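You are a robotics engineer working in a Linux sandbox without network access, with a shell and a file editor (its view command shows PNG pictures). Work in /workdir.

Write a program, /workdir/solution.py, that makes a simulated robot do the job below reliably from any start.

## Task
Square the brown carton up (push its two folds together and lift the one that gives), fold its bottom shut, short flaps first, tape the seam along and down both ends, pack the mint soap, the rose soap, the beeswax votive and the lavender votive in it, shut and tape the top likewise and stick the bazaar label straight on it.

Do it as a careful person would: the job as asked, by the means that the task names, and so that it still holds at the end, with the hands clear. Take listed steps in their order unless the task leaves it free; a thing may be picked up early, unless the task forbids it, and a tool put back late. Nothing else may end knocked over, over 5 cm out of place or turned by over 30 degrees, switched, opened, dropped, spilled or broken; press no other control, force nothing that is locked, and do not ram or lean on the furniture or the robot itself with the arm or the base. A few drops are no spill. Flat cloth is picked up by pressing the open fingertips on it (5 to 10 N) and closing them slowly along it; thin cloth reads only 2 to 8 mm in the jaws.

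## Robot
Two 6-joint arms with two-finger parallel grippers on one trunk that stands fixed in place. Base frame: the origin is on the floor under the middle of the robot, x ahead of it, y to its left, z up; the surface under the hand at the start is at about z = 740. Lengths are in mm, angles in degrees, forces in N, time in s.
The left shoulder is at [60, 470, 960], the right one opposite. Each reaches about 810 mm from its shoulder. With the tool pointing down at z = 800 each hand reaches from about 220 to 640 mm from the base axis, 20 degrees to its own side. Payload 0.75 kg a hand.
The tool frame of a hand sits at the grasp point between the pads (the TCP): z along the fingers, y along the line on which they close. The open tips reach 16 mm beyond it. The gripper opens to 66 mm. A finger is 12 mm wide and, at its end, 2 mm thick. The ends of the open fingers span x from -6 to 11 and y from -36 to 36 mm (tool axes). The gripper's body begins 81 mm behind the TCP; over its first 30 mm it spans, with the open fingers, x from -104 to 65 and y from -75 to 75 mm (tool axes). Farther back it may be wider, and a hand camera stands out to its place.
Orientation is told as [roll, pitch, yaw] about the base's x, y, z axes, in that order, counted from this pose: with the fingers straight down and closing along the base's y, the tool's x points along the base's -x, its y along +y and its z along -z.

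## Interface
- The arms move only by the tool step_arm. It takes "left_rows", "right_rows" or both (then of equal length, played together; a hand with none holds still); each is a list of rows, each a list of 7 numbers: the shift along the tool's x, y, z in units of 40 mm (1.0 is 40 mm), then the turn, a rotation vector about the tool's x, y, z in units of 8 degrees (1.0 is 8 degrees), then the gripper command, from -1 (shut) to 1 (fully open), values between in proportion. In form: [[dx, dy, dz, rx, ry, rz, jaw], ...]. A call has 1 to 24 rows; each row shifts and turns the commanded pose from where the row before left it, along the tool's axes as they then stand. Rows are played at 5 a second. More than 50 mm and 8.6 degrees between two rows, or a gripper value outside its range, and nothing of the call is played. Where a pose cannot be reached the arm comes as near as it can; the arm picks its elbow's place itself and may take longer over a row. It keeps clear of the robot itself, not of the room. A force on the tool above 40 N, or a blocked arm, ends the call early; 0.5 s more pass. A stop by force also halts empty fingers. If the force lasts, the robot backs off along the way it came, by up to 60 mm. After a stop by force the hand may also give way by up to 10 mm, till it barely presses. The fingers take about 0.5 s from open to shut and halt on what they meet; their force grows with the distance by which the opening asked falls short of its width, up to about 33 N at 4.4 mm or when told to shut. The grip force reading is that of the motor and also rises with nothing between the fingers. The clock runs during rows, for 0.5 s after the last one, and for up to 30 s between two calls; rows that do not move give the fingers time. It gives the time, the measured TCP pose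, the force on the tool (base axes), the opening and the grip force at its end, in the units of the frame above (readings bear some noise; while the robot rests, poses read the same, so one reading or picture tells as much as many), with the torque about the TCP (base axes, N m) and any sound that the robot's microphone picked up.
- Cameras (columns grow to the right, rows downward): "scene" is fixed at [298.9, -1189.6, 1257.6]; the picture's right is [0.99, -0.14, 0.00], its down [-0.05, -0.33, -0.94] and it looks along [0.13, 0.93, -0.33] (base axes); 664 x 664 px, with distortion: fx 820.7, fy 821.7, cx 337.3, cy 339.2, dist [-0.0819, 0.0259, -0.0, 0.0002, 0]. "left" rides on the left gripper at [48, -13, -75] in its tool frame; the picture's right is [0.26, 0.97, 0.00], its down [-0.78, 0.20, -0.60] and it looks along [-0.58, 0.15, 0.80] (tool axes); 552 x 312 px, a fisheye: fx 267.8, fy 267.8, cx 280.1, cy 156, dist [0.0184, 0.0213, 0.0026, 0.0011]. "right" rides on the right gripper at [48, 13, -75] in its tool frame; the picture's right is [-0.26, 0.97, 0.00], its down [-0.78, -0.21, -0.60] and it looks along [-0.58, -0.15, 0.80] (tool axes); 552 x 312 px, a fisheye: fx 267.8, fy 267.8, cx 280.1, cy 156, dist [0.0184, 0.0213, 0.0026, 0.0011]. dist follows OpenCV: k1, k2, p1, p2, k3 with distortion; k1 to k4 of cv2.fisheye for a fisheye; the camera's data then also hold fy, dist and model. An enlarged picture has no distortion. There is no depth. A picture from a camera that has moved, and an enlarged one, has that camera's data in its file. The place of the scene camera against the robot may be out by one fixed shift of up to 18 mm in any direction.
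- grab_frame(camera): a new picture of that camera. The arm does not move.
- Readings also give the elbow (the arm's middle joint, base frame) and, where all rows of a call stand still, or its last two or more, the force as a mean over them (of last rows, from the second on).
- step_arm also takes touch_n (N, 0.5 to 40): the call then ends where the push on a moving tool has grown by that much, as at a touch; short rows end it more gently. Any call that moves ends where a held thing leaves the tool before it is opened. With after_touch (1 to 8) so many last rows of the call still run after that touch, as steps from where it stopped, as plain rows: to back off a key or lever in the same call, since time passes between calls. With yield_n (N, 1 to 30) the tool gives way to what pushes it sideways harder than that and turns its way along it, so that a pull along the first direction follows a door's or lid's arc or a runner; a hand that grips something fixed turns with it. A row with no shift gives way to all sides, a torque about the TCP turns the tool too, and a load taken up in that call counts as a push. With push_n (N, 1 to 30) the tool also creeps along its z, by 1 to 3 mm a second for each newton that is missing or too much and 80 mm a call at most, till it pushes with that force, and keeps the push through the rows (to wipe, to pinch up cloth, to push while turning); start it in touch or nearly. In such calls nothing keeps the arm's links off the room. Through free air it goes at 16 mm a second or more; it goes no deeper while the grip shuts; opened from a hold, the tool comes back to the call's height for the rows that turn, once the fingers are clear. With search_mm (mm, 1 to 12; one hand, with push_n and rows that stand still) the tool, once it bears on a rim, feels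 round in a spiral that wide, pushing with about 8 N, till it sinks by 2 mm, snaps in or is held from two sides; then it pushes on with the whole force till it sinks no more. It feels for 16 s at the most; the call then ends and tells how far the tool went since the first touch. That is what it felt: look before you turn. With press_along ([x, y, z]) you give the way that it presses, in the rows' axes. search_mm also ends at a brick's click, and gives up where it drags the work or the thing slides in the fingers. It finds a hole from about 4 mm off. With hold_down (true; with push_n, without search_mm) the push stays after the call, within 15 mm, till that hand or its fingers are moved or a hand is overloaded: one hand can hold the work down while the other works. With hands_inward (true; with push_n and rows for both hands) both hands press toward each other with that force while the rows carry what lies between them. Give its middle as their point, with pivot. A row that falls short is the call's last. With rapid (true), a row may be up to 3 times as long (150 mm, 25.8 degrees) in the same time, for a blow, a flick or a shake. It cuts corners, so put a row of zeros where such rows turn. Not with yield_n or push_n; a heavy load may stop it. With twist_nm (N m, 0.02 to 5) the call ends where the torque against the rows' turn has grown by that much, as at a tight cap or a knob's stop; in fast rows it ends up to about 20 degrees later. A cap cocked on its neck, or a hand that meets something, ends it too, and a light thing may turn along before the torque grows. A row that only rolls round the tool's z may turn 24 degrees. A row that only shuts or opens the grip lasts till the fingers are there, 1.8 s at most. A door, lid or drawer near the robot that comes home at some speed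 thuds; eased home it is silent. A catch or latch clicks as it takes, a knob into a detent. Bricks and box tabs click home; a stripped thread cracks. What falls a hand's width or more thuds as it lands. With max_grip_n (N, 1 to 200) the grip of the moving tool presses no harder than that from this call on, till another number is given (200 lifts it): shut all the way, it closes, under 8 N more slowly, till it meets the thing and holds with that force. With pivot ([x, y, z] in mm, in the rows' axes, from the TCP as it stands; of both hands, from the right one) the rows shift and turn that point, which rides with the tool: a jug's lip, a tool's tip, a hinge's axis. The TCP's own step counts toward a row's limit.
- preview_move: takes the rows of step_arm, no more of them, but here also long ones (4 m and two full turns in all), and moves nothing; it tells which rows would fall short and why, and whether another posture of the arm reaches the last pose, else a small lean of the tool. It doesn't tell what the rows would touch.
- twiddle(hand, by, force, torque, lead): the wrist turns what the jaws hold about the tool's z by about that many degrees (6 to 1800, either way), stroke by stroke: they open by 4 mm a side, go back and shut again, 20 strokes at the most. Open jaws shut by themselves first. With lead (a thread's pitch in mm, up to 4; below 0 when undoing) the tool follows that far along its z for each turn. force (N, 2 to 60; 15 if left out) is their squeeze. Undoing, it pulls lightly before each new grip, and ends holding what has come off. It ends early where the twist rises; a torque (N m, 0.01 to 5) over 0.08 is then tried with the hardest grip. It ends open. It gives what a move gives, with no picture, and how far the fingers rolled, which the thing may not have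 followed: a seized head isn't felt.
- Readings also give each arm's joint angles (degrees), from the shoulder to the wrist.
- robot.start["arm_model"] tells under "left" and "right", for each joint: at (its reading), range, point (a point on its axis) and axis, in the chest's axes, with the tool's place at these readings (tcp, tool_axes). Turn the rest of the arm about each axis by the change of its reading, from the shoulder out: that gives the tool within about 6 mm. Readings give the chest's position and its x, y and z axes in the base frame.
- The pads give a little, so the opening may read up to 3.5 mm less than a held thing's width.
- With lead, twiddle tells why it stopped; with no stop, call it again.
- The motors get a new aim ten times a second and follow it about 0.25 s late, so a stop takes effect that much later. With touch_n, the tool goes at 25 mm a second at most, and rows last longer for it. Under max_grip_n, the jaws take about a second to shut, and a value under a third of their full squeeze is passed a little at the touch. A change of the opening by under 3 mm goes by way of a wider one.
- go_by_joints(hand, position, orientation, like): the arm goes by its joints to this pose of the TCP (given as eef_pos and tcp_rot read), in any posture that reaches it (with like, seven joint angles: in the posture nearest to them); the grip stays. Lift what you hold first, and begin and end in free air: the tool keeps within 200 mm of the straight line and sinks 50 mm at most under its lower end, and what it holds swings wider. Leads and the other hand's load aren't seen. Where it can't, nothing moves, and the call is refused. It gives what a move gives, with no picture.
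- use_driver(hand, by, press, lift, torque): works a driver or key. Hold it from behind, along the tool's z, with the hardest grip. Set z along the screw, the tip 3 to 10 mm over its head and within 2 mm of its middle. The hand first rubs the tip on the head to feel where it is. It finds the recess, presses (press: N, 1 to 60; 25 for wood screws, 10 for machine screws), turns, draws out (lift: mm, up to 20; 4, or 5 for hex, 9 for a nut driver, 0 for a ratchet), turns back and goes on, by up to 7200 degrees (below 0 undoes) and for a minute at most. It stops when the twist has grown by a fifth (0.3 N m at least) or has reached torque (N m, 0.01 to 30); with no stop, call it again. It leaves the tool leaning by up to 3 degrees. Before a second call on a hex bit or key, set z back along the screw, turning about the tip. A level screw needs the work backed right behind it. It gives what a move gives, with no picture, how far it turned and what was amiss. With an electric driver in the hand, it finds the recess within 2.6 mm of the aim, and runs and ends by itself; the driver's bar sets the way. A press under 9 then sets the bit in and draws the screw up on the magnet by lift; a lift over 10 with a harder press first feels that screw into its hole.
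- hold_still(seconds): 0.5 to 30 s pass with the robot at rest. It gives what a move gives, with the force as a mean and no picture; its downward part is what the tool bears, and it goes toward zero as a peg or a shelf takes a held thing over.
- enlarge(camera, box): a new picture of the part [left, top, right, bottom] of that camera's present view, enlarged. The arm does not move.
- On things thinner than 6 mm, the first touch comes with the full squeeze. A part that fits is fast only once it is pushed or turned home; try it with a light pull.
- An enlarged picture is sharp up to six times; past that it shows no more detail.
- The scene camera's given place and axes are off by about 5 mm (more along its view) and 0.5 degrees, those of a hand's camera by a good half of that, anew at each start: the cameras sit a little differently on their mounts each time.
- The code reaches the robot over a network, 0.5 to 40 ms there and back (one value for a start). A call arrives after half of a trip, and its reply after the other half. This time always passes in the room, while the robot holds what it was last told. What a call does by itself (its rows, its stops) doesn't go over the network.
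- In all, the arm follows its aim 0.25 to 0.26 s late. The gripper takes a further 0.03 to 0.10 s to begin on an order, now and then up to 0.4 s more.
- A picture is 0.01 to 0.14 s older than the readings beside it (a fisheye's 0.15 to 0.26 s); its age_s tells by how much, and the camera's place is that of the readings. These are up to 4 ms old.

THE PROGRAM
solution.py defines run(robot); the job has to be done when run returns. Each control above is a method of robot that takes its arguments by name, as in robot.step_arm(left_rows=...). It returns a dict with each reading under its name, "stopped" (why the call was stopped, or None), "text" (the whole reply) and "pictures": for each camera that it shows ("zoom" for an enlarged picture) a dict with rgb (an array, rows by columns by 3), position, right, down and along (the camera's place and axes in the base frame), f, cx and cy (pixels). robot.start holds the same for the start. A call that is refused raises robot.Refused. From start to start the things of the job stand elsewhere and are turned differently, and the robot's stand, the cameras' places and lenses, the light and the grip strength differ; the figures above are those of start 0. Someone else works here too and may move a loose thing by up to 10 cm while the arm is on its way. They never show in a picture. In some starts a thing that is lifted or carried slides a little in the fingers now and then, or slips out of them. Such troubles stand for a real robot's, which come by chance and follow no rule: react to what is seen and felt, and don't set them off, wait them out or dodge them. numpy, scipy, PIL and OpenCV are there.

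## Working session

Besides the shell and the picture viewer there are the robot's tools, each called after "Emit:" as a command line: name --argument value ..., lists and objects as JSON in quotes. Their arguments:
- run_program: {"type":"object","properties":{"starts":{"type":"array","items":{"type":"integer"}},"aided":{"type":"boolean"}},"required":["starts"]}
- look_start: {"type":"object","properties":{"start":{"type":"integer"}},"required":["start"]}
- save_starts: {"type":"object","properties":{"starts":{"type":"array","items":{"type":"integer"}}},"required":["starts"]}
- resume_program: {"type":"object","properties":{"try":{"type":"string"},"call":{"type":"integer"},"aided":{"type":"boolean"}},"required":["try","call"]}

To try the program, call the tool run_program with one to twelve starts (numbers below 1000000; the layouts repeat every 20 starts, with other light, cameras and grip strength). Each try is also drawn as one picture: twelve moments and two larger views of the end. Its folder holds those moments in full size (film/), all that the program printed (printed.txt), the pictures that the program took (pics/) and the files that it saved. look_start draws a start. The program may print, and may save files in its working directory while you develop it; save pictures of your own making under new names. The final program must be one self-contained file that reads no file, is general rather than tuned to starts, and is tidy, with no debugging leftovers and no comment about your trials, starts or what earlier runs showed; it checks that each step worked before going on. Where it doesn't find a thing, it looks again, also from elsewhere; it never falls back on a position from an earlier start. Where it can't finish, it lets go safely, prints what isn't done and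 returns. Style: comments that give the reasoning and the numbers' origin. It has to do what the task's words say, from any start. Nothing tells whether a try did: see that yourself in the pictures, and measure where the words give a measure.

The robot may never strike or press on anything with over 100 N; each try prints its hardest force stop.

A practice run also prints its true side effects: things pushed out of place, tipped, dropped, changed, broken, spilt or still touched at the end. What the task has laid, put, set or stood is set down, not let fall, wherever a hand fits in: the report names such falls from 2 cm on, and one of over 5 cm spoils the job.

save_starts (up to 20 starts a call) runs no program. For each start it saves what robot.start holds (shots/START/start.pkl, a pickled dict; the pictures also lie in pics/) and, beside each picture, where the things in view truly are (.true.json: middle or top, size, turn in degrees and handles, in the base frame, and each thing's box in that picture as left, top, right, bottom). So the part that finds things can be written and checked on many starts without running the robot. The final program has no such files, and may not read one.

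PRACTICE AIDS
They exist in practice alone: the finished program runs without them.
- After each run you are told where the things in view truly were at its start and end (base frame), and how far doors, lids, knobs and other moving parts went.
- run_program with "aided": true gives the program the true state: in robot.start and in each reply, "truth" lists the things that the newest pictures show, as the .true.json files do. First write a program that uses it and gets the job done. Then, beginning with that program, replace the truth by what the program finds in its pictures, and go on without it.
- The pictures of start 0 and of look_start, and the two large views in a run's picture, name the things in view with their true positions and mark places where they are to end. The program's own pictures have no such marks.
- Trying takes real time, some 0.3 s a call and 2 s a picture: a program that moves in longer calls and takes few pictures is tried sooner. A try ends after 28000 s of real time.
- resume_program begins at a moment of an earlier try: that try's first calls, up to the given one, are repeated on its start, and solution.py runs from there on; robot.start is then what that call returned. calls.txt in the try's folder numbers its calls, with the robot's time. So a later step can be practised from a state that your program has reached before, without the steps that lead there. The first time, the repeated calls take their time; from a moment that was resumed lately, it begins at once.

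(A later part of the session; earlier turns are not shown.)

```bash
cd /workdir && cat fin/13job.py && cat fin/04arm.py
```

```text
# ---------------------------------------------------------------- the job

class Job(Labeller):
    def steps(self):
        """The job's steps in their order. Each begins from what is seen, and so may be begun again."""
        return [("look the table over", self.survey),
                ("square the carton", self.square),
                ("stand it on end", self.stand_up),
                ("fold the bottom's short flaps", self.fold_short_flaps),
                ("shut and tape the bottom", self.seal),
                ("turn the carton over", self.turn_over),
                ("spread the top's long flaps", self.spread),
                *((f"pack the {name}", lambda name=name: self.pack(name)) for name in SLOTS),
                ("fold the top's short flaps", self.fold_short_flaps),
                ("shut and tape the top", self.seal),
                ("lay the label on", self.lay_label),
                ("press the label down", self.press_label),
                ("tidy up", self.tidy)]

    def turn_over(self):
        for _ in range(3):
            if self.carton.folds[5] > 45:
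                return
            self.centre()
            self.carry(True)
        raise Trouble("the carton is not turned over")

    def tidy(self):
        """Draws the hands back, after putting the gun back if it has slipped from the fingers."""
        off = self.places["tape gun"] - self.gun_place
        if norm(off[:2]) > 35 or abs(wrap(off[2])) > 20:
            self.take_gun()
            self.put_gun()
        self.park(*SIDE)

    def let_go(self):
        """Lifts the hands off what they touch, sets down what they hold, and draws them back."""
        for hand, arm in reversed(self.arms.items()):      # the gun's tape tears while the left hand still presses
            if not self.parked(hand):
                arm.restart(*arm.neutral())
                self.move(hand, Row(arm.p + Z * np.clip(TABLE_Z + 330 - arm.p[2], 0, 110)), may_stop=True)
        if self.held:
            self.put_aside()
        elif self.gun_place is not None and "tape gun" not in self.places:
            self.put_gun()
        self.park(*SIDE)

    def look_again(self):
        """Finds the carton and the loose things as a mishap has left them."""
        if self.carton and self.carton.stands:
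            self.see_carton({}, {1: 46, 3: 46})
        for name, place in list(self.places.items()):
            if len(place) == 3 and "unknown" not in self.room:
                with suppress(Trouble):      # a thing that is missing matters only to the steps that need it
                    (self.recover if name == self.last_gripped else self.find)(name)

    def attempt(self, step):
        """Does a step, and after a mishap begins it again, twice at the most."""
        for again in (True, True, False):
            try:
                return step()
            except Trouble:
                if not again:
                    raise
                self.let_go()
                self.look_again()


def run(robot):
    job = Job(robot)
    steps = job.steps()
    try:
        while steps:
            job.attempt(steps[0][1])
            steps.pop(0)
    except Trouble as trouble:
        print(f"Stopped, because {trouble}. Not done: {'; '.join(what for what, _ in steps)}.")
        try:
            job.let_go()
        except Trouble as trouble:
            print(f"The hands stay where they are, because {trouble}.")
    else:
        print("The carton is packed, taped and labelled" + "".join(f", but {flaw}" for flaw in job.flaws) + ".")


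# ---------------------------------------------------------------- driving the arms

# The joints' friction and give, from readings in free air and against the table.
DEAD_BAND = vec(0.14, 0.62, 0.4, 0.2, 0.22, 0.2)      # how far a joint trails its command
SAG = vec(0, -0.8, -0.42, 0, 0, 0)                    # what the arm's own weight adds to that
STIFF = vec(72, 330, 280, 40, 80, 20)                 # N m a radian
ROW_MM, ROW_DEG = 36.0, 6.2      # a row's limits (50 mm, 8.6 degrees), less room for the lead on friction
OPEN, SHUT = 66.0, 0.0
NO_LOAD = np.zeros((0, 4))      # a load is a list of balls in the tool's frame

# A wanted pose with the jaws' opening and the force to push with; what is left out stays as it was.
Row = namedtuple("Row", "p R jaw push q", defaults=(None,) * 5)
STAY = Row()
Plan = namedtuple("Plan", "hand way qs gap worth")


def tip_row(tip, R, jaw=None, push=None):
    return Row(tcp(tip, R), R, jaw, push)


class Errors(namedtuple("Errors", "joints shift camera tilt")):
    """How an arm truly differs from its readings: its joints' zeros, its shoulder's place and its camera's mount."""

    @classmethod
    def of(cls, x):
        return cls(*np.split(x, [6, 9, 12]))

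    def true_pose(self, hand, p, R, q):
        (p0, R0), (p1, R1) = tool_pose(hand, q), tool_pose(hand, q + self.joints)
        return p + p1 - p0 + self.shift, R1 @ R0.T @ R


class Arm:
    """One arm: where it truly is (at, axes), what is wanted (p, R, q), and the command sent to get that."""

    def __init__(self, hand, reply):
        self.hand, self.errors = hand, Errors.of(np.zeros(15))
        self.bias, self.trim, self.push, self.load = SAG, np.zeros(6), NIL, NO_LOAD
        self.jaw = min(OPEN, reply[hand + "_opening"])
        self.read(reply)
        self.restart(*self.neutral())

    def read(self, reply):
        h = self.hand
        self.reading = (vec(*reply[h + "_eef_pos"]),
                        Rotation.from_euler("xyz", reply[h + "_tcp_rot"], degrees=True).as_matrix() @ DOWN,
                        np.delete(vec(*reply[h + "_joint angles"]), 2))
        self.opening = reply[h + "_opening"]
        self.correct(self.errors)

    def correct(self, errors):
        self.errors = errors
        self.at, self.axes = errors.true_pose(self.hand, *self.reading)
        self.joints = self.reading[2] + errors.joints

    @property
    def tip(self):
        return self.at + self.axes[:, 2] * 16

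    @property
    def busy(self):
        return self.push.any() or len(self.load) > 0

    def pose(self, q):
        p, R = tool_pose(self.hand, q)
        return p + self.errors.shift, R

    def posture(self, p, R, like):
        return nearest_posture(self.hand, p - self.errors.shift, R, like)

    def command(self, q, lead=0.0):
        return tool_pose(self.hand, q - self.errors.joints + self.bias + self.trim + lead)

    def present(self):
        """The posture that puts the tool where it stands; near the wrist's dead point, the joints as read."""
        found = postures(self.hand, self.at - self.errors.shift, self.axes)
        return next((q for q in found if np.abs(q - self.joints).max() < 10), self.joints)

    def neutral(self):
        """The command that would hold the tool where it stands."""
        return self.command(self.present())

    def restart(self, p, R):
        """The command is known to be this pose; what is wanted is where the tool stands."""
        self.sent, self.push = (p, R), NIL
        self.p, self.R, self.q = self.at, self.axes, self.joints
        q = nearest_posture(self.hand, p, R, self.reading[2])
        self.lead = np.zeros(6) if q is None else np.clip((q - self.reading[2] - self.bias - self.trim) / DEAD_BAND, -1, 1)

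    def resync(self, share=1.0):
        """After a move through free air, the command must be about the one that leaves the tool here.

        The rows only tell changes, so what is known of the command drifts, by a degree in a thousand calls.
        """
        (p0, R0), (p, R) = self.sent, self.command(self.present(), self.lead * DEAD_BAND)
        self.sent = p0 + (p - p0) * share, R0 @ from_rotvec(rotvec(R0.T @ R) * share)
        if share == 1:
            self.p, self.R, self.q = self.at, self.axes, self.present()

    def balls(self, jaw=None):
        return np.vstack([hand_balls(self.hand, max(self.jaw, self.opening) if jaw is None else jaw), self.load])

    def filled(self, way):
        """The way from the wanted pose on, with nothing left out."""
        rows = [Row(self.p, self.R, self.jaw, self.push)]
        for row in way:
            rows.append(Row(*(old if new is None else new for old, new in zip(rows[-1], row))))
        return rows

    def glide(self, start, goal, jaw, speed):
        """Rows that turn all joints evenly to a posture, which also passes the wrist's dead point."""
        marks = np.linspace(0, 1, 41)
        places, axes = self.pose(start + (goal - start) * marks[:, None])
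        spins = np.array([norm(rotvec(a.T @ b)) for a, b in zip(axes, axes[1:])])
        cost = np.maximum(norm(np.diff(places, axis=0)) / min(ROW_MM, speed / 5), spins / ROW_DEG)
        total = np.r_[0, np.cumsum(np.maximum(cost, np.abs(goal - start).max() / 40 / 12) + 1e-6)]
        ts = np.interp(np.linspace(0, total[-1], math.ceil(total[-1]) + 1)[1:], total, marks)
        return [Row(*self.pose(q), jaw, NIL, q) for q in start + (goal - start) * ts[:, None]]

    def steps(self, rows):
        """Each wanted row with its posture, its lead on the friction and its command."""
        last, lead, steps = self.q, self.lead, []
        for row in rows:
            q = self.posture(row.p, row.R, last) if row.q is None else row.q
            if q is None or np.abs(q - last).max() > 45:
                raise Trouble(f"the {self.hand} arm cannot reach {np.round(row.p)} that way")
            lead = np.clip(lead + (q - last) / 0.12, -1, 1)
            # To push, each joint is told to go on by as much as it gives under that force.
            elbow, wrist, axes, _ = chain(self.hand, q)
            levers = row.p - np.array([shoulder(self.hand)] * 2 + [elbow] + [wrist] * 3)
            give = np.degrees(np.cross(axes, levers) @ row.push / 1000 / STIFF)
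            steps.append((row._replace(q=q), lead, self.command(q, lead * DEAD_BAND + give)))
            last = q
        return steps

    def encode(self, steps):
        """The steps as step_arm takes them, and the commands that they come to within its limits."""
        (p0, R0), rows, commands = self.sent, [], []
        for row, _, (p, R) in steps:
            shift, spin = R0.T @ (p - p0), rotvec(R0.T @ R)
            shift, spin = shift * 49.5 / max(norm(shift), 49.5), spin * 8.5 / max(norm(spin), 8.5)
            p0, R0 = p0 + R0 @ shift, R0 @ from_rotvec(spin)
            rows.append([float(a) for a in (*shift / 40, *spin / 8, np.clip(row.jaw / 33 - 1, -1, 1))])
            commands.append((p0, R0))
        return rows, commands

    def played(self, steps, commands, stop, short):
        (self.p, self.R, self.jaw, self.push, self.q), self.lead, _ = steps[-1]
        self.sent = commands[-1]
        if stop or short and not self.push.any():      # the command is then the measured pose
            self.restart(*self.neutral())


class Body:
    """The robot's calls, with both arms' true poses kept in the base frame."""

    def __init__(self, robot):
        self.robot, self.room, self.heard = robot, Room(), ""
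        self.arms = {hand: Arm(hand, robot.start) for hand in SIDE}
        self.left, self.right = self.arms.values()

    def call(self, name, **arguments):
        try:
            reply = getattr(self.robot, name)(**arguments)
        except self.robot.Refused as refusal:
            raise Trouble(f"a call was refused: {refusal}") from refusal
        if "left_eef_pos" in reply:
            for arm in self.arms.values():
                arm.read(reply)
        self.heard += f"{reply.get('heard') or ''} "
        return reply

    def play(self, rows, may_stop=False, **options):
        """Plays wanted rows for one hand or both. A stop is Trouble, or else its reason is returned."""
        while any(rows.values()):
            steps = {hand: self.arms[hand].steps(some)[:24] for hand, some in rows.items()}
            coded = {hand: self.arms[hand].encode(some) for hand, some in steps.items()}
            reply = self.call("step_arm", **{hand + "_rows": coded[hand][0] for hand in rows}, **options)
            # A row that falls short is the call's last too; the rows after it are still tried.
            stop, short = reply["stopped"], {key.split()[0]: why for key, why in reply.items() if "out of reach" in key}
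            named = re.search(r"row (\d+)", f"{stop} {short}")
            count = int(named.group(1)) if named else 24
            for hand in rows:
                self.arms[hand].played(steps[hand][:count], coded[hand][1][:count], stop, hand in short)
            # A flap that springs from between the fingers also stops the call, which is no harm.
            if stop and ("left the tool" not in stop or any(len(self.arms[hand].load) for hand in rows)):
                if may_stop:
                    return stop
                raise Trouble(f"the {' and '.join(rows)} hand was stopped: {stop}")
            rows = {hand: some[count:] for hand, some in rows.items()}
        return None

    def together(self, ways, speed=60.0, **options):
        """Moves the hands along straight legs, leg by leg in step."""
        rows = {hand: [] for hand in ways}
        ways = [self.arms[hand].filled(way) for hand, way in ways.items()]
        for legs in zip(*(zip(way, way[1:]) for way in ways)):
            spins = [rotvec(a.R.T @ b.R) for a, b in legs]
            n = math.ceil(max(*(norm(b.p - a.p) / min(ROW_MM, speed / 5) for a, b in legs),
                              *(norm(spin) / ROW_DEG for spin in spins), 1) - 1e-6)
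            for some, (a, b), spin in zip(rows.values(), legs, spins):
                some += [Row(a.p + (b.p - a.p) * t, a.R @ from_rotvec(spin * t), b.jaw, a.push + (b.push - a.push) * t)
                         for t in np.arange(1, n + 1) / n]
        return self.play(rows, **options)

    def move(self, hand, *way, **options):
        return self.together({hand: way}, **options)

    def other(self, hand):
        """The balls round the other arm."""
        arm = self.left if hand == "right" else self.right
        points, radii = arm_balls(arm.hand, arm.q, arm.balls())
        return points[0], radii

    def choose(self, hand, options, jaw=SHUT, skip=(), enough=20.0, other=None, bare=False):
        """Of several (way, merit), the one that the arm follows best and with most room; None if it reaches none.

        With bare, the hand's load is left out, as one that is meant to come close to things.
        """
        best, balls = None, hand_balls(hand, jaw) if bare else self.arms[hand].balls(jaw)
        for way, merit in sorted(options, key=lambda option: -option[1]):
            if best and merit + enough <= best.worth:
                break
            way = self.arms[hand].filled(way)[1:] if any(row.p is None or row.R is None for row in way) else way
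            strain, qs = follow(hand, way)
            if qs is not None and not (best and merit + enough - 20 * strain <= best.worth):
                # The table's height is known well, so the hand may come 15 mm nearer to it than to other things.
                gap = min(gaps.min() + 15 * (name == "table")
                          for name, gaps in self.room.gaps(hand, qs, balls, other, skip).items())
                # A millimetre of overlap weighs three times as much as one of spare room.
                worth = merit + min(gap, enough) + 2 * min(gap, 0) - 20 * strain - norm(qs[0] - self.arms[hand].q) / 100
                if not best or worth > best.worth:
                    best = Plan(hand, way, qs, gap, worth)
        return best

    def go(self, hand, row, like=None, speed=200.0):
        """Goes to a pose through free air, round what stands in the room."""
        arm = self.arms[hand]
        jaw, arm.trim = arm.jaw if row.jaw is None else row.jaw, np.zeros(6)
        if np.abs(arm.joints - arm.q).max() > 20:      # the wrist has gone the other way round its dead point
            arm.resync()
        goal = arm.posture(row.p, row.R, arm.q if like is None else like)
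        for _ in range(3):
            balls = arm.balls(max(jaw, arm.opening))
            vias = goal is not None and self.room.route(hand, arm.q, goal, balls, self.other(hand))
            if not vias:
                raise Trouble(f"the {hand} arm finds no way to {np.round(row.p)}")
            rows = [each for a, b in zip([arm.q] + vias, vias) for each in arm.glide(a, b, jaw, speed)]
            self.play({hand: rows + rows[-1:]})
            there = norm(arm.at - row.p) < 16 and np.abs(arm.joints - goal).max() < 5
            arm.resync(0.25 if there else 1)
            if there:
                return
        raise Trouble(f"the {hand} arm stays short of {np.round(row.p)}")

    def settle(self, *hands):
        """In free air: takes out what is left between the wanted pose and the true one."""
        for _ in range(3):
            arms = [arm for arm in map(self.arms.get, hands) if norm(arm.p - arm.at) > 1.5]
            if not arms:
                return
            for arm in arms:
                error = arm.q - arm.joints
                off = np.abs(error) > 0.14
                # Only a joint that was pulled the right way and fell short needs more, and only at this place.
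                arm.trim = np.clip(arm.trim + np.where(off & (arm.lead * error > 0), error, 0), -1, 1)
                arm.lead = np.where(off, np.sign(error), arm.lead)
            self.together({arm.hand: [STAY] for arm in arms})

    def begin(self, plan, what):
        """Goes to the start of a planned way and returns that way."""
        if plan is None:
            raise Trouble(f"no way is found to {what}")
        self.go(plan.hand, plan.way[0], plan.qs[0])
        self.settle(plan.hand)
        return plan.way

    def feel(self, hand, direction, reach, step=3.0, lag=3.0):
        """Steps along a direction and tells whether the hand was held up; it is left pressing by about lag mm.

        Friction makes the force reading jump by 10 N in free air, so a touch is told by the tool falling
        behind its command instead; and as a joint may stick for one step, it has to do so twice.
        """
        arm = self.arms[hand]
        behind = [(arm.p - arm.at) @ direction] * 3
        for _ in range(math.ceil(reach / step) + 2):
            if self.move(hand, Row(arm.p + direction * step), may_stop=True):
                return True
            behind.append((arm.p - arm.at) @ direction)
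            excess = behind[-1] - np.median(behind[-5:-2])
            if excess > max(lag, 1.3 * step) and min(np.diff(behind[-3:])) > 0.5 * step:
                self.move(hand, Row(arm.p - direction * (excess - lag)))
                return True
        return False

    def look(self, hand):
        arm = self.arms[hand]
        view = View(self.call("grab_frame", camera=hand)["pictures"][hand], hand, *arm.reading).corrected(arm.errors)
        for each in self.arms.values():
            points, radii = arm_balls(each.hand, each.joints, hand_balls(each.hand, each.opening))
            view.hide(points[0], radii)
        return view
```

```bash
cd /workdir && cat fin/10tape.py; ls runs/095_start120 runs/095_start120/film; ls runs/095_start120/pics | tail -8; ls runs/095_start128/pics | head -60
```

```text
# ---------------------------------------------------------------- taping

GUN_Z = 769.0      # the middle of the lying gun, about which the next two points are given
GRIP, ROLLER = vec(-44, -17.3, -5), vec(141.5, -50.5, 0)
GUN_LEAN, GUN_DROOP = 42.0, 11.0      # lifted, the gun sinks between the pads till its handle meets the palm
GUN_SAG = vec(0, -0.35, -0.2, 0, 0, 0)
GUN_BALLS = np.array([(36, 9, 0, 58), (135, -45, 0, 32), (95, -25, 0, 32), (-140, -17, 0, 20), (-100, -17, 0, 20)], float)

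# The roller's way as (along the seam, above the top, the gun's tilt, forces along and down); its radius is 12.
# Tape sticks only to a wall that the roller meets first, and the blade clears the far corner only from -60 on.
END_WALL, TAPE_DOWN = LONG / 2 + BOARD, 52.0      # the leaflet shows the tape half way down the ends
STRIP_START = [(-150, 20, 15), (-145, -TAPE_DOWN, 15), (-122, -TAPE_DOWN, 15), (-122, -10, 12)]
STRIP_MIDDLE = [(-50, 5, -8, 1, 4), (0, 5, -15, 1, 4), (90, 5, -15, 1, 4), (88, 6, -60, 0, 2)]
STRIP_END = [(122, 0, -62), (122, -47, -62), (152, -45, -60), (160, 30, -52), (140, 70, -40)]
CREEP = 4.0      # pressed on a wall, the gun creeps sideways between the pads by 0 to 10 mm, always to the same side


def gun_way(place):
    """The right hand's way to the lying gun's handle, from behind, and up with it."""
    p, R = level(place, GUN_Z) + turn(Z, place[2]) @ GRIP, aim(place[2], GUN_LEAN, 180)
    return [Row(p - R[:, 2] * 70 + Z * 30, R, 50), Row(p - R[:, 2] * 40, R), Row(p, R), Row(p + Z * 75, R)]


def gun_in_hand(x):
    """The gun's middle and axes in the tool's frame, from the grip's place on it and the tool's turns against it."""
    axes = (from_rotvec(vec(x[4], 0, x[5])) @ aim(0, x[3], 180)).T
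    return -axes @ x[:3], axes


def tape_contrast(view, c):
    """By what share the colour along the strip differs from the card's on both sides; NaN where it is not seen.

    Bare card gives under 0.05. Tape gives 0.3 to 0.8, and down to 0.1 where glare bleaches it.
    """
    marks = np.r_[np.arange(-TAPE_DOWN, -7, 3) - END_WALL, np.arange(-105, 106, 3), np.arange(7, TAPE_DOWN + 1, 3) + END_WALL]
    along, down = np.clip(marks, -END_WALL, END_WALL), np.maximum(np.abs(marks) - END_WALL, 0)
    middles = c.top + np.outer(along, c.R[:, 0]) - np.outer(down, Z)
    across = np.add.outer((-36, -13, 13, 36), np.arange(-4, 5))      # the tape is 48 wide, and the seam is left out
    pixels = view.pixels(middles[:, None] + np.outer(across, c.R[:, 1]))
    colours = [sample(np.where(view.blind, np.nan, np.log(channel + 10)), pixels) for channel in cv2.split(np.float32(view.rgb))]
    bands = np.median(np.reshape(colours, (3, len(marks), *across.shape)), -1)
    facing = (down == 0) | (np.sign(along) * ((view.p - middles) @ c.R[:, 0]) > 60)
    return np.where(facing, norm((bands @ vec(-0.5, 0.5, 0.5, -0.5)).T), np.nan)


class Taper(Folder):
    """Works the tape gun with the right hand."""

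    def __init__(self, robot):
        super().__init__(robot)
        self.gun, self.gun_grip, self.gun_place = gun_in_hand(vec(*GRIP, GUN_LEAN + GUN_DROOP, 0, 0)), GRIP, None
        self.mark, self.aside = None, 0.0      # where the roller is wanted, and how far across the seam to aim for that
        self.flaws = []

    def fit_gun(self):
        """How the gun sits in the fingers; a push from the side may have lifted its handle off the palm."""
        arm, view = self.right, self.look("right")

        def model(x):
            p, R = gun_in_hand(x)
            p, R = arm.at + arm.axes @ (p - R @ Z * GUN_Z), arm.axes @ R
            return [(view, colour, moved(boxes, p, R), moved(screens, p, R))
                    for colour, boxes, screens in KINDS["tape gun"].parts]

        return max((fit(model, (*GRIP, GUN_LEAN + droop, 0, 0), (8, 1, 4, 6, 2, 2)) for droop in (GUN_DROOP, 5, -1)),
                   key=lambda found: found.share)

    def see_gun_in_hand(self):
        """Notes how the gun sits in the fingers; tells whether it is there."""
        arm, found = self.right, self.fit_gun()
        p, R = gun_in_hand(found.x)
        self.gun, self.gun_grip = (p, R), found.x[:3]
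        arm.load = np.column_stack([p + GUN_BALLS[:, :3] @ R.T, GUN_BALLS[:, 3]])
        return 16 < arm.opening < 28 and found.count > 20

    def take_gun(self):
        for _ in range(4):
            self.find("tape gun")
            place = self.places["tape gun"]
            self.begin(self.choose("right", [(gun_way(place), 0)], 50, ("tape gun",)), "grip the tape gun")
            if self.find("tape gun", [self.look("right")]) > 12 or norm(self.right.p - gun_way(place)[0].p) > 1:
                continue
            way = gun_way(self.places["tape gun"])
            self.move("right", way[1], speed=80)
            self.settle("right")
            self.move("right", way[2], speed=80)
            self.last_gripped = "tape gun"
            self.move("right", Row(jaw=SHUT), *[STAY] * 5, max_grip_n=21)      # light enough for the gun to sink
            if 16 < self.right.opening < 28:      # the handle is 22 thick
                self.right.bias = self.right.bias + GUN_SAG
                stop = (self.move("right", way[3], STAY, speed=80, may_stop=True)
                        or self.move("right", STAY, may_stop=True, max_grip_n=200))
                if not stop and self.see_gun_in_hand():
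                    self.gun_place = self.places["tape gun"] if self.gun_place is None else self.gun_place
                    self.forget("tape gun")
                    return
                self.move("right", way[2])
                self.drop_gun()
            self.move("right", Row(jaw=50), STAY, *way[1::-1])
            self.recover("tape gun")
        raise Trouble("the tape gun could not be taken")

    def drop_gun(self):
        self.right.bias, self.right.load = self.right.bias - GUN_SAG, NO_LOAD

    def put_gun(self):
        """Lays the gun where it was; one that has slipped out is noted as being below the hand."""
        if self.right.opening < 10:
            self.drop_gun()
            self.note("tape gun", level(self.right.at, self.gun_place[2]))
            return
        off = self.gun_grip - GRIP
        way = gun_way(self.gun_place + level(turn(Z, self.gun_place[2]) @ off, 0))
        self.begin(self.choose("right", [([way[3]], 0)], 22), "lay the tape gun down")
        # Its nose lands first, and it turns level between the pads.
        self.move("right", Row(way[2].p + Z * (off[2] + 9)), speed=60)
        self.feel("right", -Z, 21, lag=2)
        self.move("right", Row(jaw=50), STAY, STAY)
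        self.drop_gun()
        self.note("tape gun", self.gun_place)
        self.move("right", Row(self.right.p + Z * 6), *way[1::-1], speed=80)
        self.find("tape gun", [self.look("right")])

    def rolling(self, along, up, tilt, push_along=0.0, push_down=0.0):
        """The tool's pose for a mark of the roller's way."""
        e, (p, R) = self.carton.out(1) @ turn(Z, 90), self.gun
        nose, back = e * sind(tilt) - Z * cosd(tilt), -e * cosd(tilt) - Z * sind(tilt)
        axes = np.column_stack([nose, back, np.cross(nose, back)]) @ R.T
        roller = self.carton.top + e * along + np.cross(Z, e) * self.aside + Z * up
        return Row(roller - axes @ (p + R @ ROLLER), axes, SHUT, e * push_along - Z * push_down)

    def roller(self, p, R):
        """The roller's place as (along, across, up) with the gun sitting like that in the fingers."""
        return (self.right.at + self.right.axes @ (p + R @ ROLLER) - self.carton.top) @ self.carton.R

    def roll(self, *marks, speed=50.0):
        """Takes the roller through the marks, and gives its place."""
        way = []
        for a, b in zip([self.mark, *marks], marks):
            # The gun turns about its roller, which straight legs of the tool follow only if they are short.
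            a, b = (np.pad(vec(*mark), (0, 5 - len(mark))) for mark in (a, b))
            way += [self.rolling(*mark) for mark in np.linspace(a, b, int(abs(a[2] - b[2]) / 6) + 2)[1:]]
        self.move("right", *way, speed=speed)
        self.mark = marks[-1]
        return self.roller(*self.gun)

    def steer(self):
        """Aims the roller back over the seam, as tape that runs over 17 mm beside it does not hold, and the gun along it."""
        found = self.fit_gun()
        off = self.roller(*gun_in_hand(found.x) if sound(found) else self.gun)[1]
        self.aside -= np.clip(off + CREEP, -12, 12)
        if sound(found):
            # Turned 4 degrees too far, the gun is pressed on to the palm by the far wall, and not off it.
            (p0, R0), (_, R) = self.gun, gun_in_hand(vec(*GRIP, max(found.x[3] - 4, 40), 0, 0))
            self.gun = p0 + (R0 - R) @ ROLLER, R

    def far_tilt(self):
        """The flatter the gun lies at the far wall, the less its push prises the jaws; the robot's stand sets the limit."""
        for tilt in range(-78, -62, 2):
            plan = self.choose("right", [([self.rolling(*mark[:2], tilt) for mark in STRIP_END[:2]], 0)], 22, ("carton",))
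            if plan and plan.gap > 1:
                return tilt
        return -62

    def press_wall(self, mark, opening):
        """Presses the roller on an end wall till the handle begins to prise the jaws apart; gives the mark for that.

        The tape needs about 3 N. The force reading cannot tell that, but the grip gives way at about 4.
        """
        along, up, tilt = mark
        for force in np.arange(3, 15, 1.25):
            # Where the gun lies flat, it tips as the grip gives, and its roller would sink.
            mark = along, up + force / 2 * (tilt < 0), tilt, -force * np.sign(along)
            self.roll(mark, mark, speed=30)
            if self.right.opening > opening + (1.5 if tilt < 0 else 1):
                break
        return mark

    def holding_plan(self, strip):
        """The left hand's way to press the carton down behind the roller, clear of the gun at the far wall."""
        c = self.carton
        points, radii = arm_balls("right", strip.qs[-len(strip.qs) // 3::2], self.right.balls(22))
        other = points.reshape(-1, 3), np.tile(radii, len(points))
        options = []
        for along, yaw, lean, roll in product((35, 15, -5), range(0, 60, 10), (45, 55, 65), (180, 0)):
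            R = aim(c.yaw + 90 + yaw, lean, roll)
            options.append(([tip_row(c.by_hinge(3, inward, up, along), R, SHUT, -Z * force)
                             for inward, up, force in ((-20, 60, 0), (58, 25, 0), (58, 3, 0), (58, 3, 13))], along / 10))
        return self.choose("left", options, SHUT, ("carton",), other=other)

    def is_taped(self):
        """Whether the tape runs without a gap from one end wall to the other."""
        c, shown = self.carton, False
        if not c.shut:
            return False
        for right, left in ((0, 165), (-30, 135)):
            for hand, toward, end in (("right", right, -1), ("left", left, 1)):
                self.park(*set(SIDE) - {hand})
                view = self.look_at(hand, c.top + c.R[:, 0] * END_WALL * end, 270, c.yaw + toward, 52)
                contrast = tape_contrast(view, c)
                beside = np.pad(contrast, 3, "edge")      # a narrow gap is blurred, but still shows as a dip
                shown |= (contrast > 0.09) & ~(contrast < 0.55 * np.minimum(beside[:-6], beside[6:]))
            if shown.all():
                return True
        return False

    def seal(self):
        """Shuts the long flaps and tapes them; a strip with a gap is covered by another."""
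        for _ in range(4):
            if self.is_taped():
                return
            self.shut_long_flaps()
            self.take_gun()
            self.lay_strip()
            self.put_gun()
            self.park("left")
            self.see_carton({}, {1: 45, 3: 45}, looks=END_LOOKS)
        if not self.carton.shut:
            raise Trouble("the tape does not hold the flaps")
        if not self.is_taped():
            self.flaws.append("one strip of tape has a gap")

    def lay_strip(self):
        """Lays tape from the near end wall over the seam and down the far one, while the left hand holds the carton."""
        self.aside, marks = -CREEP, STRIP_START + STRIP_MIDDLE + STRIP_END
        plan = self.choose("right", [([self.rolling(*mark) for mark in marks], 0)], 22, ("carton",))
        self.begin(plan, "run the tape gun over the carton")
        hold = self.holding_plan(plan)
        if hold is None or not self.see_gun_in_hand():
            raise Trouble("the tape cannot be laid")
        self.heard, self.mark = "", STRIP_START[0]
        self.roll(STRIP_START[1], speed=80)
        self.settle("right")
        opening = self.right.opening
        force = self.press_wall(STRIP_START[2], opening)[3]
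        wall = self.roll((*STRIP_START[3], force), speed=30)[0]
        # Pressed on the wall, the roller jumps forward as it tops the corner. It is set down close to that.
        for up in range(-6, 25, 3):
            if self.roll((STRIP_START[3][0], up, 10, force))[0] > wall + 14:
                break
        self.roll((-98, up, 8), (-98, 5, 5, 0, 4), (-96, 5, 5, 0, 4), speed=25)
        self.steer()
        self.roll(*STRIP_MIDDLE[:2])
        # Half the strip holds the flaps while the left hand moves round behind the roller.
        self.move("left", Row(push=NIL), Row(self.left.p + Z * 30), speed=80)
        self.go("left", hold.way[0], hold.qs[0])
        self.roll(*STRIP_MIDDLE[2:])
        self.steer()
        self.move("left", *hold.way[1:], STAY)
        top = max(self.roll((92, 6, -60, 1, 2))[2], 8)
        for along in range(96, 150, 4):
            if top - self.roll((along, 6, -60, 1, 2))[2] > 5:
                break
        # The roller has dropped off the corner. The tape bridges the gap only if the wall is met close below that.
        tilt = self.far_tilt()
        up = -11 - self.roll((along, 0, tilt))[2]
        self.steer()
        along, up, *rest = self.press_wall((STRIP_END[0][0], up, tilt), opening)
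        self.roll((along, up - 46, *rest), speed=20)
        self.roll(*STRIP_END[2:], speed=60)
        # The tape rips as it comes off the roll and snaps where it ends; the carton is not let go while it hangs on it.
        if self.heard.rfind("snap") <= self.heard.rfind("rip"):
            self.roll((120, 130, -30), speed=60)
        self.move("left", Row(push=NIL), *hold.way[1::-1], speed=80)
runs/095_start120:
calls.txt
film
film.png
pics
printed.txt
solution.py

runs/095_start120/film:
00_0s.png
01_27s.png
02_74s.png
03_110s.png
04_157s.png
05_198s.png
06_278s.png
07_352s.png
08_490s.png
09_614s.png
10_806s.png
11_883s.png
478_right.json
478_right.png
498_right.json
498_right.png
505_right.json
505_right.png
517_right.json
517_right.png
000_left.json
000_left.png
000_right.json
000_right.png
000_scene.json
000_scene.png
001_left.json
001_left.png
002_right.json
002_right.png
006_left.json
006_left.png
010_left.json
010_left.png
014_left.json
014_left.png
018_left.json
018_left.png
020_left.json
020_left.png
024_left.json
024_left.png
028_left.json
028_left.png
032_right.json
032_right.png
036_right.json
036_right.png
040_right.json
040_right.png
043_right.json
043_right.png
045_right.json
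045_right.png
049_right.json
049_right.png
053_right.json
053_right.png
060_left.json
060_left.png
063_left.json
063_left.png
067_right.json
067_right.png
069_right.json
069_right.png
073_left.json
073_left.png
075_left.json
075_left.png
078_left.json
078_left.png
082_right.json
082_right.png
084_right.json
084_right.png
088_left.json
088_left.png
092_right.json
092_right.png
```

```bash
cd /workdir && cat fin/01kin.py fin/02room.py
```

```text
"""Makes up the brown carton, packs it, tapes it and labels it.

The hand cameras first measure the arms' own errors against the flat carton. From then on every step is
planned from a fresh look, done, and checked by sight, sound or feel before the next one begins.
Lengths are in mm, angles in degrees, forces in N.
"""
import copy
import math
import re
from collections import namedtuple
from contextlib import suppress
from itertools import product

import cv2
import numpy as np
from scipy.spatial.transform import Rotation


class Trouble(Exception):
    """A step that cannot go on; the message tells what was seen or felt."""


# ---------------------------------------------------------------- geometry

X, Y, Z = np.eye(3)
NIL = np.zeros(3)
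DOWN = np.diag([-1.0, 1.0, -1.0])      # the tool's axes at roll = pitch = yaw = 0
SIDE = {"left": 1.0, "right": -1.0}


def vec(*values):
    return np.array(values, float)


def norm(v):
    return np.linalg.norm(v, axis=-1)


def unit(v):
    return v / norm(v)


def sind(deg):
    return math.sin(math.radians(deg))


def cosd(deg):
    return math.cos(math.radians(deg))


def wrap(deg, period=360.0):
    return (deg + period / 2) % period - period / 2


def heading(deg):
    return vec(cosd(deg), sind(deg), 0)


def azimuth(v):
    return np.degrees(np.arctan2(v[..., 1], v[..., 0]))


def level(p, z):
    return vec(p[0], p[1], z)


def from_rotvec(v):
    return cv2.Rodrigues(np.radians(v))[0]


def rotvec(R):
    return np.degrees(Rotation.from_matrix(R).as_rotvec() if np.trace(R) < 0 else cv2.Rodrigues(R)[0].ravel())


def turn(axis, deg):
    """The rotation about a unit axis; a stack of them for an array of angles."""
    if np.isscalar(deg):
        return from_rotvec(axis * deg)
    x, y, z = axis
    K, a = np.array([[0, -z, y], [z, 0, -x], [-y, x, 0]]), np.radians(deg)[..., None, None]
    return np.eye(3) + np.sin(a) * K + (1 - np.cos(a)) * (K @ K)


def aim(az, lean, roll=0.0):
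    """Tool axes with the fingers leaning from straight down toward azimuth az, then rolled.

    Unrolled, the jaws close level, with the small camera below and the big bracket on top.
    """
    return turn(Z, az) @ turn(Y, -lean) @ DOWN @ turn(Z, roll)


def tcp(tip, R):
    """The tool's place when the middle of the fingertips is at tip."""
    return tip - R[:, 2] * 16


# ---------------------------------------------------------------- the arms' kinematics

# Link lengths and joint ranges as arm_model gives them; only the elbow ends sooner, where the wrist meets the shoulder.
UPPER, UPPER_BEND, FORE, HAND = math.hypot(60, 300), math.degrees(math.atan2(60, 300)), 300.0, 199.8
Q_LOW, Q_HIGH = vec(-175, -104, 2, -175, -105, -175), vec(175, 70, 166, 175, 126, 175)
FLANGE = turn(Y, -90) @ DOWN


def shoulder(hand):
    return vec(60, 470 * SIDE[hand], 960)


def chain(hand, q):
    """The elbow, the wrist, the six joint axes and the tool's axes, for one posture or a stack of them."""
    s, (q1, q2, q3, q4, q5, q6) = -SIDE[hand], np.transpose(q)
    R1 = turn(Z, s * q1)
    elbow = shoulder(hand) + R1 @ turn(Y, q2) @ vec(60, 0, 300)
    R3 = R1 @ turn(Y, q2 + q3 - 90)
    R5 = R3 @ turn(X, s * q4) @ turn(Y, q5)
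    axes = s * R1 @ Z, R1 @ Y, R1 @ Y, s * R3 @ X, R5 @ Y, s * R5 @ X
    return elbow, elbow + R3 @ X * FORE, axes, R5 @ turn(X, s * q6) @ FLANGE


def tool_pose(hand, q):
    _, wrist, _, R = chain(hand, q)
    return wrist + R @ Z * HAND, R


def postures(hand, p, R):
    """Joint angles (elbow up) for both ways of the wrist, for one pose or a stack; NaN out of reach."""
    s = -SIDE[hand]
    w = p - R @ Z * HAND - shoulder(hand)
    d = norm(w)
    d = np.where((60 < d) & (d < UPPER + FORE), d, np.nan)
    rise = np.degrees(np.arcsin(w @ Z / d))
    at_shoulder = np.degrees(np.arccos((UPPER ** 2 + d * d - FORE ** 2) / (2 * UPPER * d)))
    at_elbow = np.degrees(np.arccos((UPPER ** 2 + FORE ** 2 - d * d) / (2 * UPPER * FORE)))
    q1, q2, q3 = azimuth(w), 90 - rise - at_shoulder - UPPER_BEND, 180 - at_elbow + UPPER_BEND
    M = turn(Y, np.asarray(90 - q2 - q3)) @ turn(Z, -q1) @ R @ FLANGE.T
    q5 = np.degrees(np.arccos(np.clip(M[..., 0, 0], -1, 1)))
    q4, q6 = np.degrees([np.arctan2(M[..., 1, 0], -M[..., 2, 0]), np.arctan2(M[..., 0, 1], M[..., 0, 2])])
    return np.array([np.transpose([s * q1, q2, q3, s * q4, q5, s * q6]),
                     np.transpose([s * q1, q2, q3, s * wrap(q4 + 180), -q5, s * wrap(q6 + 180)])])


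def nearest_posture(hand, p, R, like):
    found = [q for q in postures(hand, p, R) if np.all(q > Q_LOW + 1) and np.all(q < Q_HIGH - 1)]
    return min(found, key=lambda q: np.abs(q - like).sum(), default=None)


def follow(hand, way):
    """(strain, postures) of the easier way of the wrist along straight legs; strain is inf if neither does."""
    places, axes = [way[0].p[None]], [way[0].R[None]]
    for a, b in zip(way, way[1:]):
        v = rotvec(a.R.T @ b.R)
        t = np.linspace(0, 1, math.ceil(max(norm(b.p - a.p) / 25, norm(v) / 8, 0.1)) + 1)[1:]
        places.append(a.p + (b.p - a.p) * t[:, None])
        axes.append(a.R @ turn(v / max(norm(v), 1e-9), norm(v) * t))
    best = (math.inf, None)
    for qs in postures(hand, np.concatenate(places), np.concatenate(axes)):
        if np.all((qs > Q_LOW + 6) & (qs < Q_HIGH - 6)) and np.all(np.abs(np.diff(qs, axis=0)) < 40):
            # A stretched elbow and a straight wrist are where the arm follows worst.
            strain = max((45 - qs[:, 2].min()) / 15, (28 - np.abs(qs[:, 4]).min()) / 15, 0.2 * (qs[0, 4] < 0))
            best = min(best, (strain, qs), key=lambda found: found[0])
    return best


# ---------------------------------------------------------------- keeping clear of things

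Box = namedtuple("Box", "p R half round", defaults=(False,))      # a round one is a cylinder about its z
TABLE_Z = 740.0


def block(centre, yaw, size, is_round=False):
    return Box(vec(*centre), turn(Z, yaw), vec(*size) / 2, is_round)


def moved(boxes, p, R):
    return [box._replace(p=p + R @ box.p, R=R @ box.R) for box in boxes]


def box_gaps(box, points):
    d = np.abs((points - box.p) @ box.R)
    if box.round:
        d = np.stack([norm(d[..., :2]), 0 * d[..., 0], d[..., 2]], -1)
    d = d - box.half
    return norm(np.maximum(d, 0)) + np.minimum(d.max(-1), 0)


def hand_balls(hand, jaw):
    """Balls (x, y, z, radius) in the tool's frame that cover the hand, as measured on enlarged pictures."""
    balls = [(48, -13 * SIDE[hand], -75, 18), (-55, 0, -128, 20), (-92, 9, -114, 21), (-92, -9, -114, 21),
             (0, 0, -130, 35), (0, 0, -165, 33), (0, 0, -200, 38)]
    for s in (-1, 1):
        y = jaw / 2
        balls += [(2, s * (y + 1), 10, 6), (2, s * (y + 4), -6, 11), (0, s * (y + 5), -72, 16)]
        for x in (-1, 1):
            balls += [(7 * x, s * (y + 10), -28, 12), (16 * x, s * (y + 13), -52, 14),
                      (18 * x, s * 20, -96, 18), (12 * x, s * 58, -96, 18)]
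    return np.array(balls, float)


def arm_balls(hand, qs, carried):
    """Centres and radii of the balls round a forearm, its hand and what that carries, for a stack of postures."""
    elbow, wrist, _, R = chain(hand, np.atleast_2d(qs))
    on_hand = (wrist + R @ Z * HAND)[:, None] + carried[:, :3] @ R.transpose(0, 2, 1)
    on_arm = elbow[:, None] + (wrist - elbow)[:, None] * np.arange(7)[:, None] / 7
    return np.concatenate([on_hand, on_arm], 1), np.concatenate([carried[:, 3], np.full(7, 36.0)])


class Room(dict):
    """The things to keep clear of, as lists of boxes by name."""

    def __init__(self):
        # The robot's own stand ends 172 ahead of its middle and is 833 high; the arms refuse to come within 10 of it.
        super().__init__(table=[block((600, 0, TABLE_Z - 200), 0, (2000, 3000, 400))],
                         stand=[block((-128, 0, 633), 0, (620, 1400, 420))])

    def gaps(self, hand, qs, carried, other=None, skip=()):
        """The least gap to each thing (and to the other arm's balls), for each posture."""
        points, radii = arm_balls(hand, qs, carried)
        found = {name: np.min([(box_gaps(box, points) - radii).min(1) for box in boxes], 0)
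                 for name, boxes in self.items() if not name.startswith(tuple(skip))}
        if other is not None:
            found["other arm"] = (norm(points[:, :, None] - other[0]) - radii[:, None] - other[1]).min((1, 2))
        return found

    def route(self, hand, start, goal, carried, other, margin=28.0):
        """Postures to pass through from start to goal with that margin, which dwindles only near the ends."""
        weight = vec(1, 1, 0.8, 0.3, 0.45, 0.25)      # about how far each joint moves the hand
        ends = np.array([start, goal])
        at_ends = np.array(list(self.gaps(hand, ends, carried, other).values()))
        end_points = arm_balls(hand, ends, carried)[0]

        def free(qs):
            gaps = np.array(list(self.gaps(hand, qs, carried, other).values()))
            away = norm(arm_balls(hand, qs, carried)[0][:, None] - end_points).max(-1)
            return np.all(gaps >= np.minimum(margin, (at_ends[:, None] - 3 + 0.15 * away).min(-1)), axis=0)

        def length(*qs):
            return sum(norm((b - a) * weight) for a, b in zip(qs, qs[1:]))

        def joined(a, b):
            return free(np.linspace(a, b, int(length(a, b) / 1.5) + 2)).all()

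        if joined(start, goal):
            return [goal]
        rng = np.random.default_rng(0)
        for spread in (10, 20, 35):
            vias = start + (goal - start) * rng.uniform(-0.1, 1.1, (300, 1)).clip(0, 1)
            vias = np.clip(vias + rng.normal(0, spread, (300, 6)), Q_LOW + 8, Q_HIGH - 8)
            vias = vias[vias[:, 2] > 30]
            firsts, lasts = [], []
            for q in sorted(vias[free(vias)], key=lambda via: length(start, via, goal))[:80]:
                reached, leads_on = joined(start, q), joined(q, goal)
                if reached and leads_on:
                    return [q, goal]
                firsts += [q] * int(reached)
                lasts += [q] * int(leads_on)
            for a, b in sorted(product(firsts, lasts), key=lambda pair: length(start, *pair, goal))[:80]:
                if joined(a, b):
                    return [a, b, goal]
        return None
```

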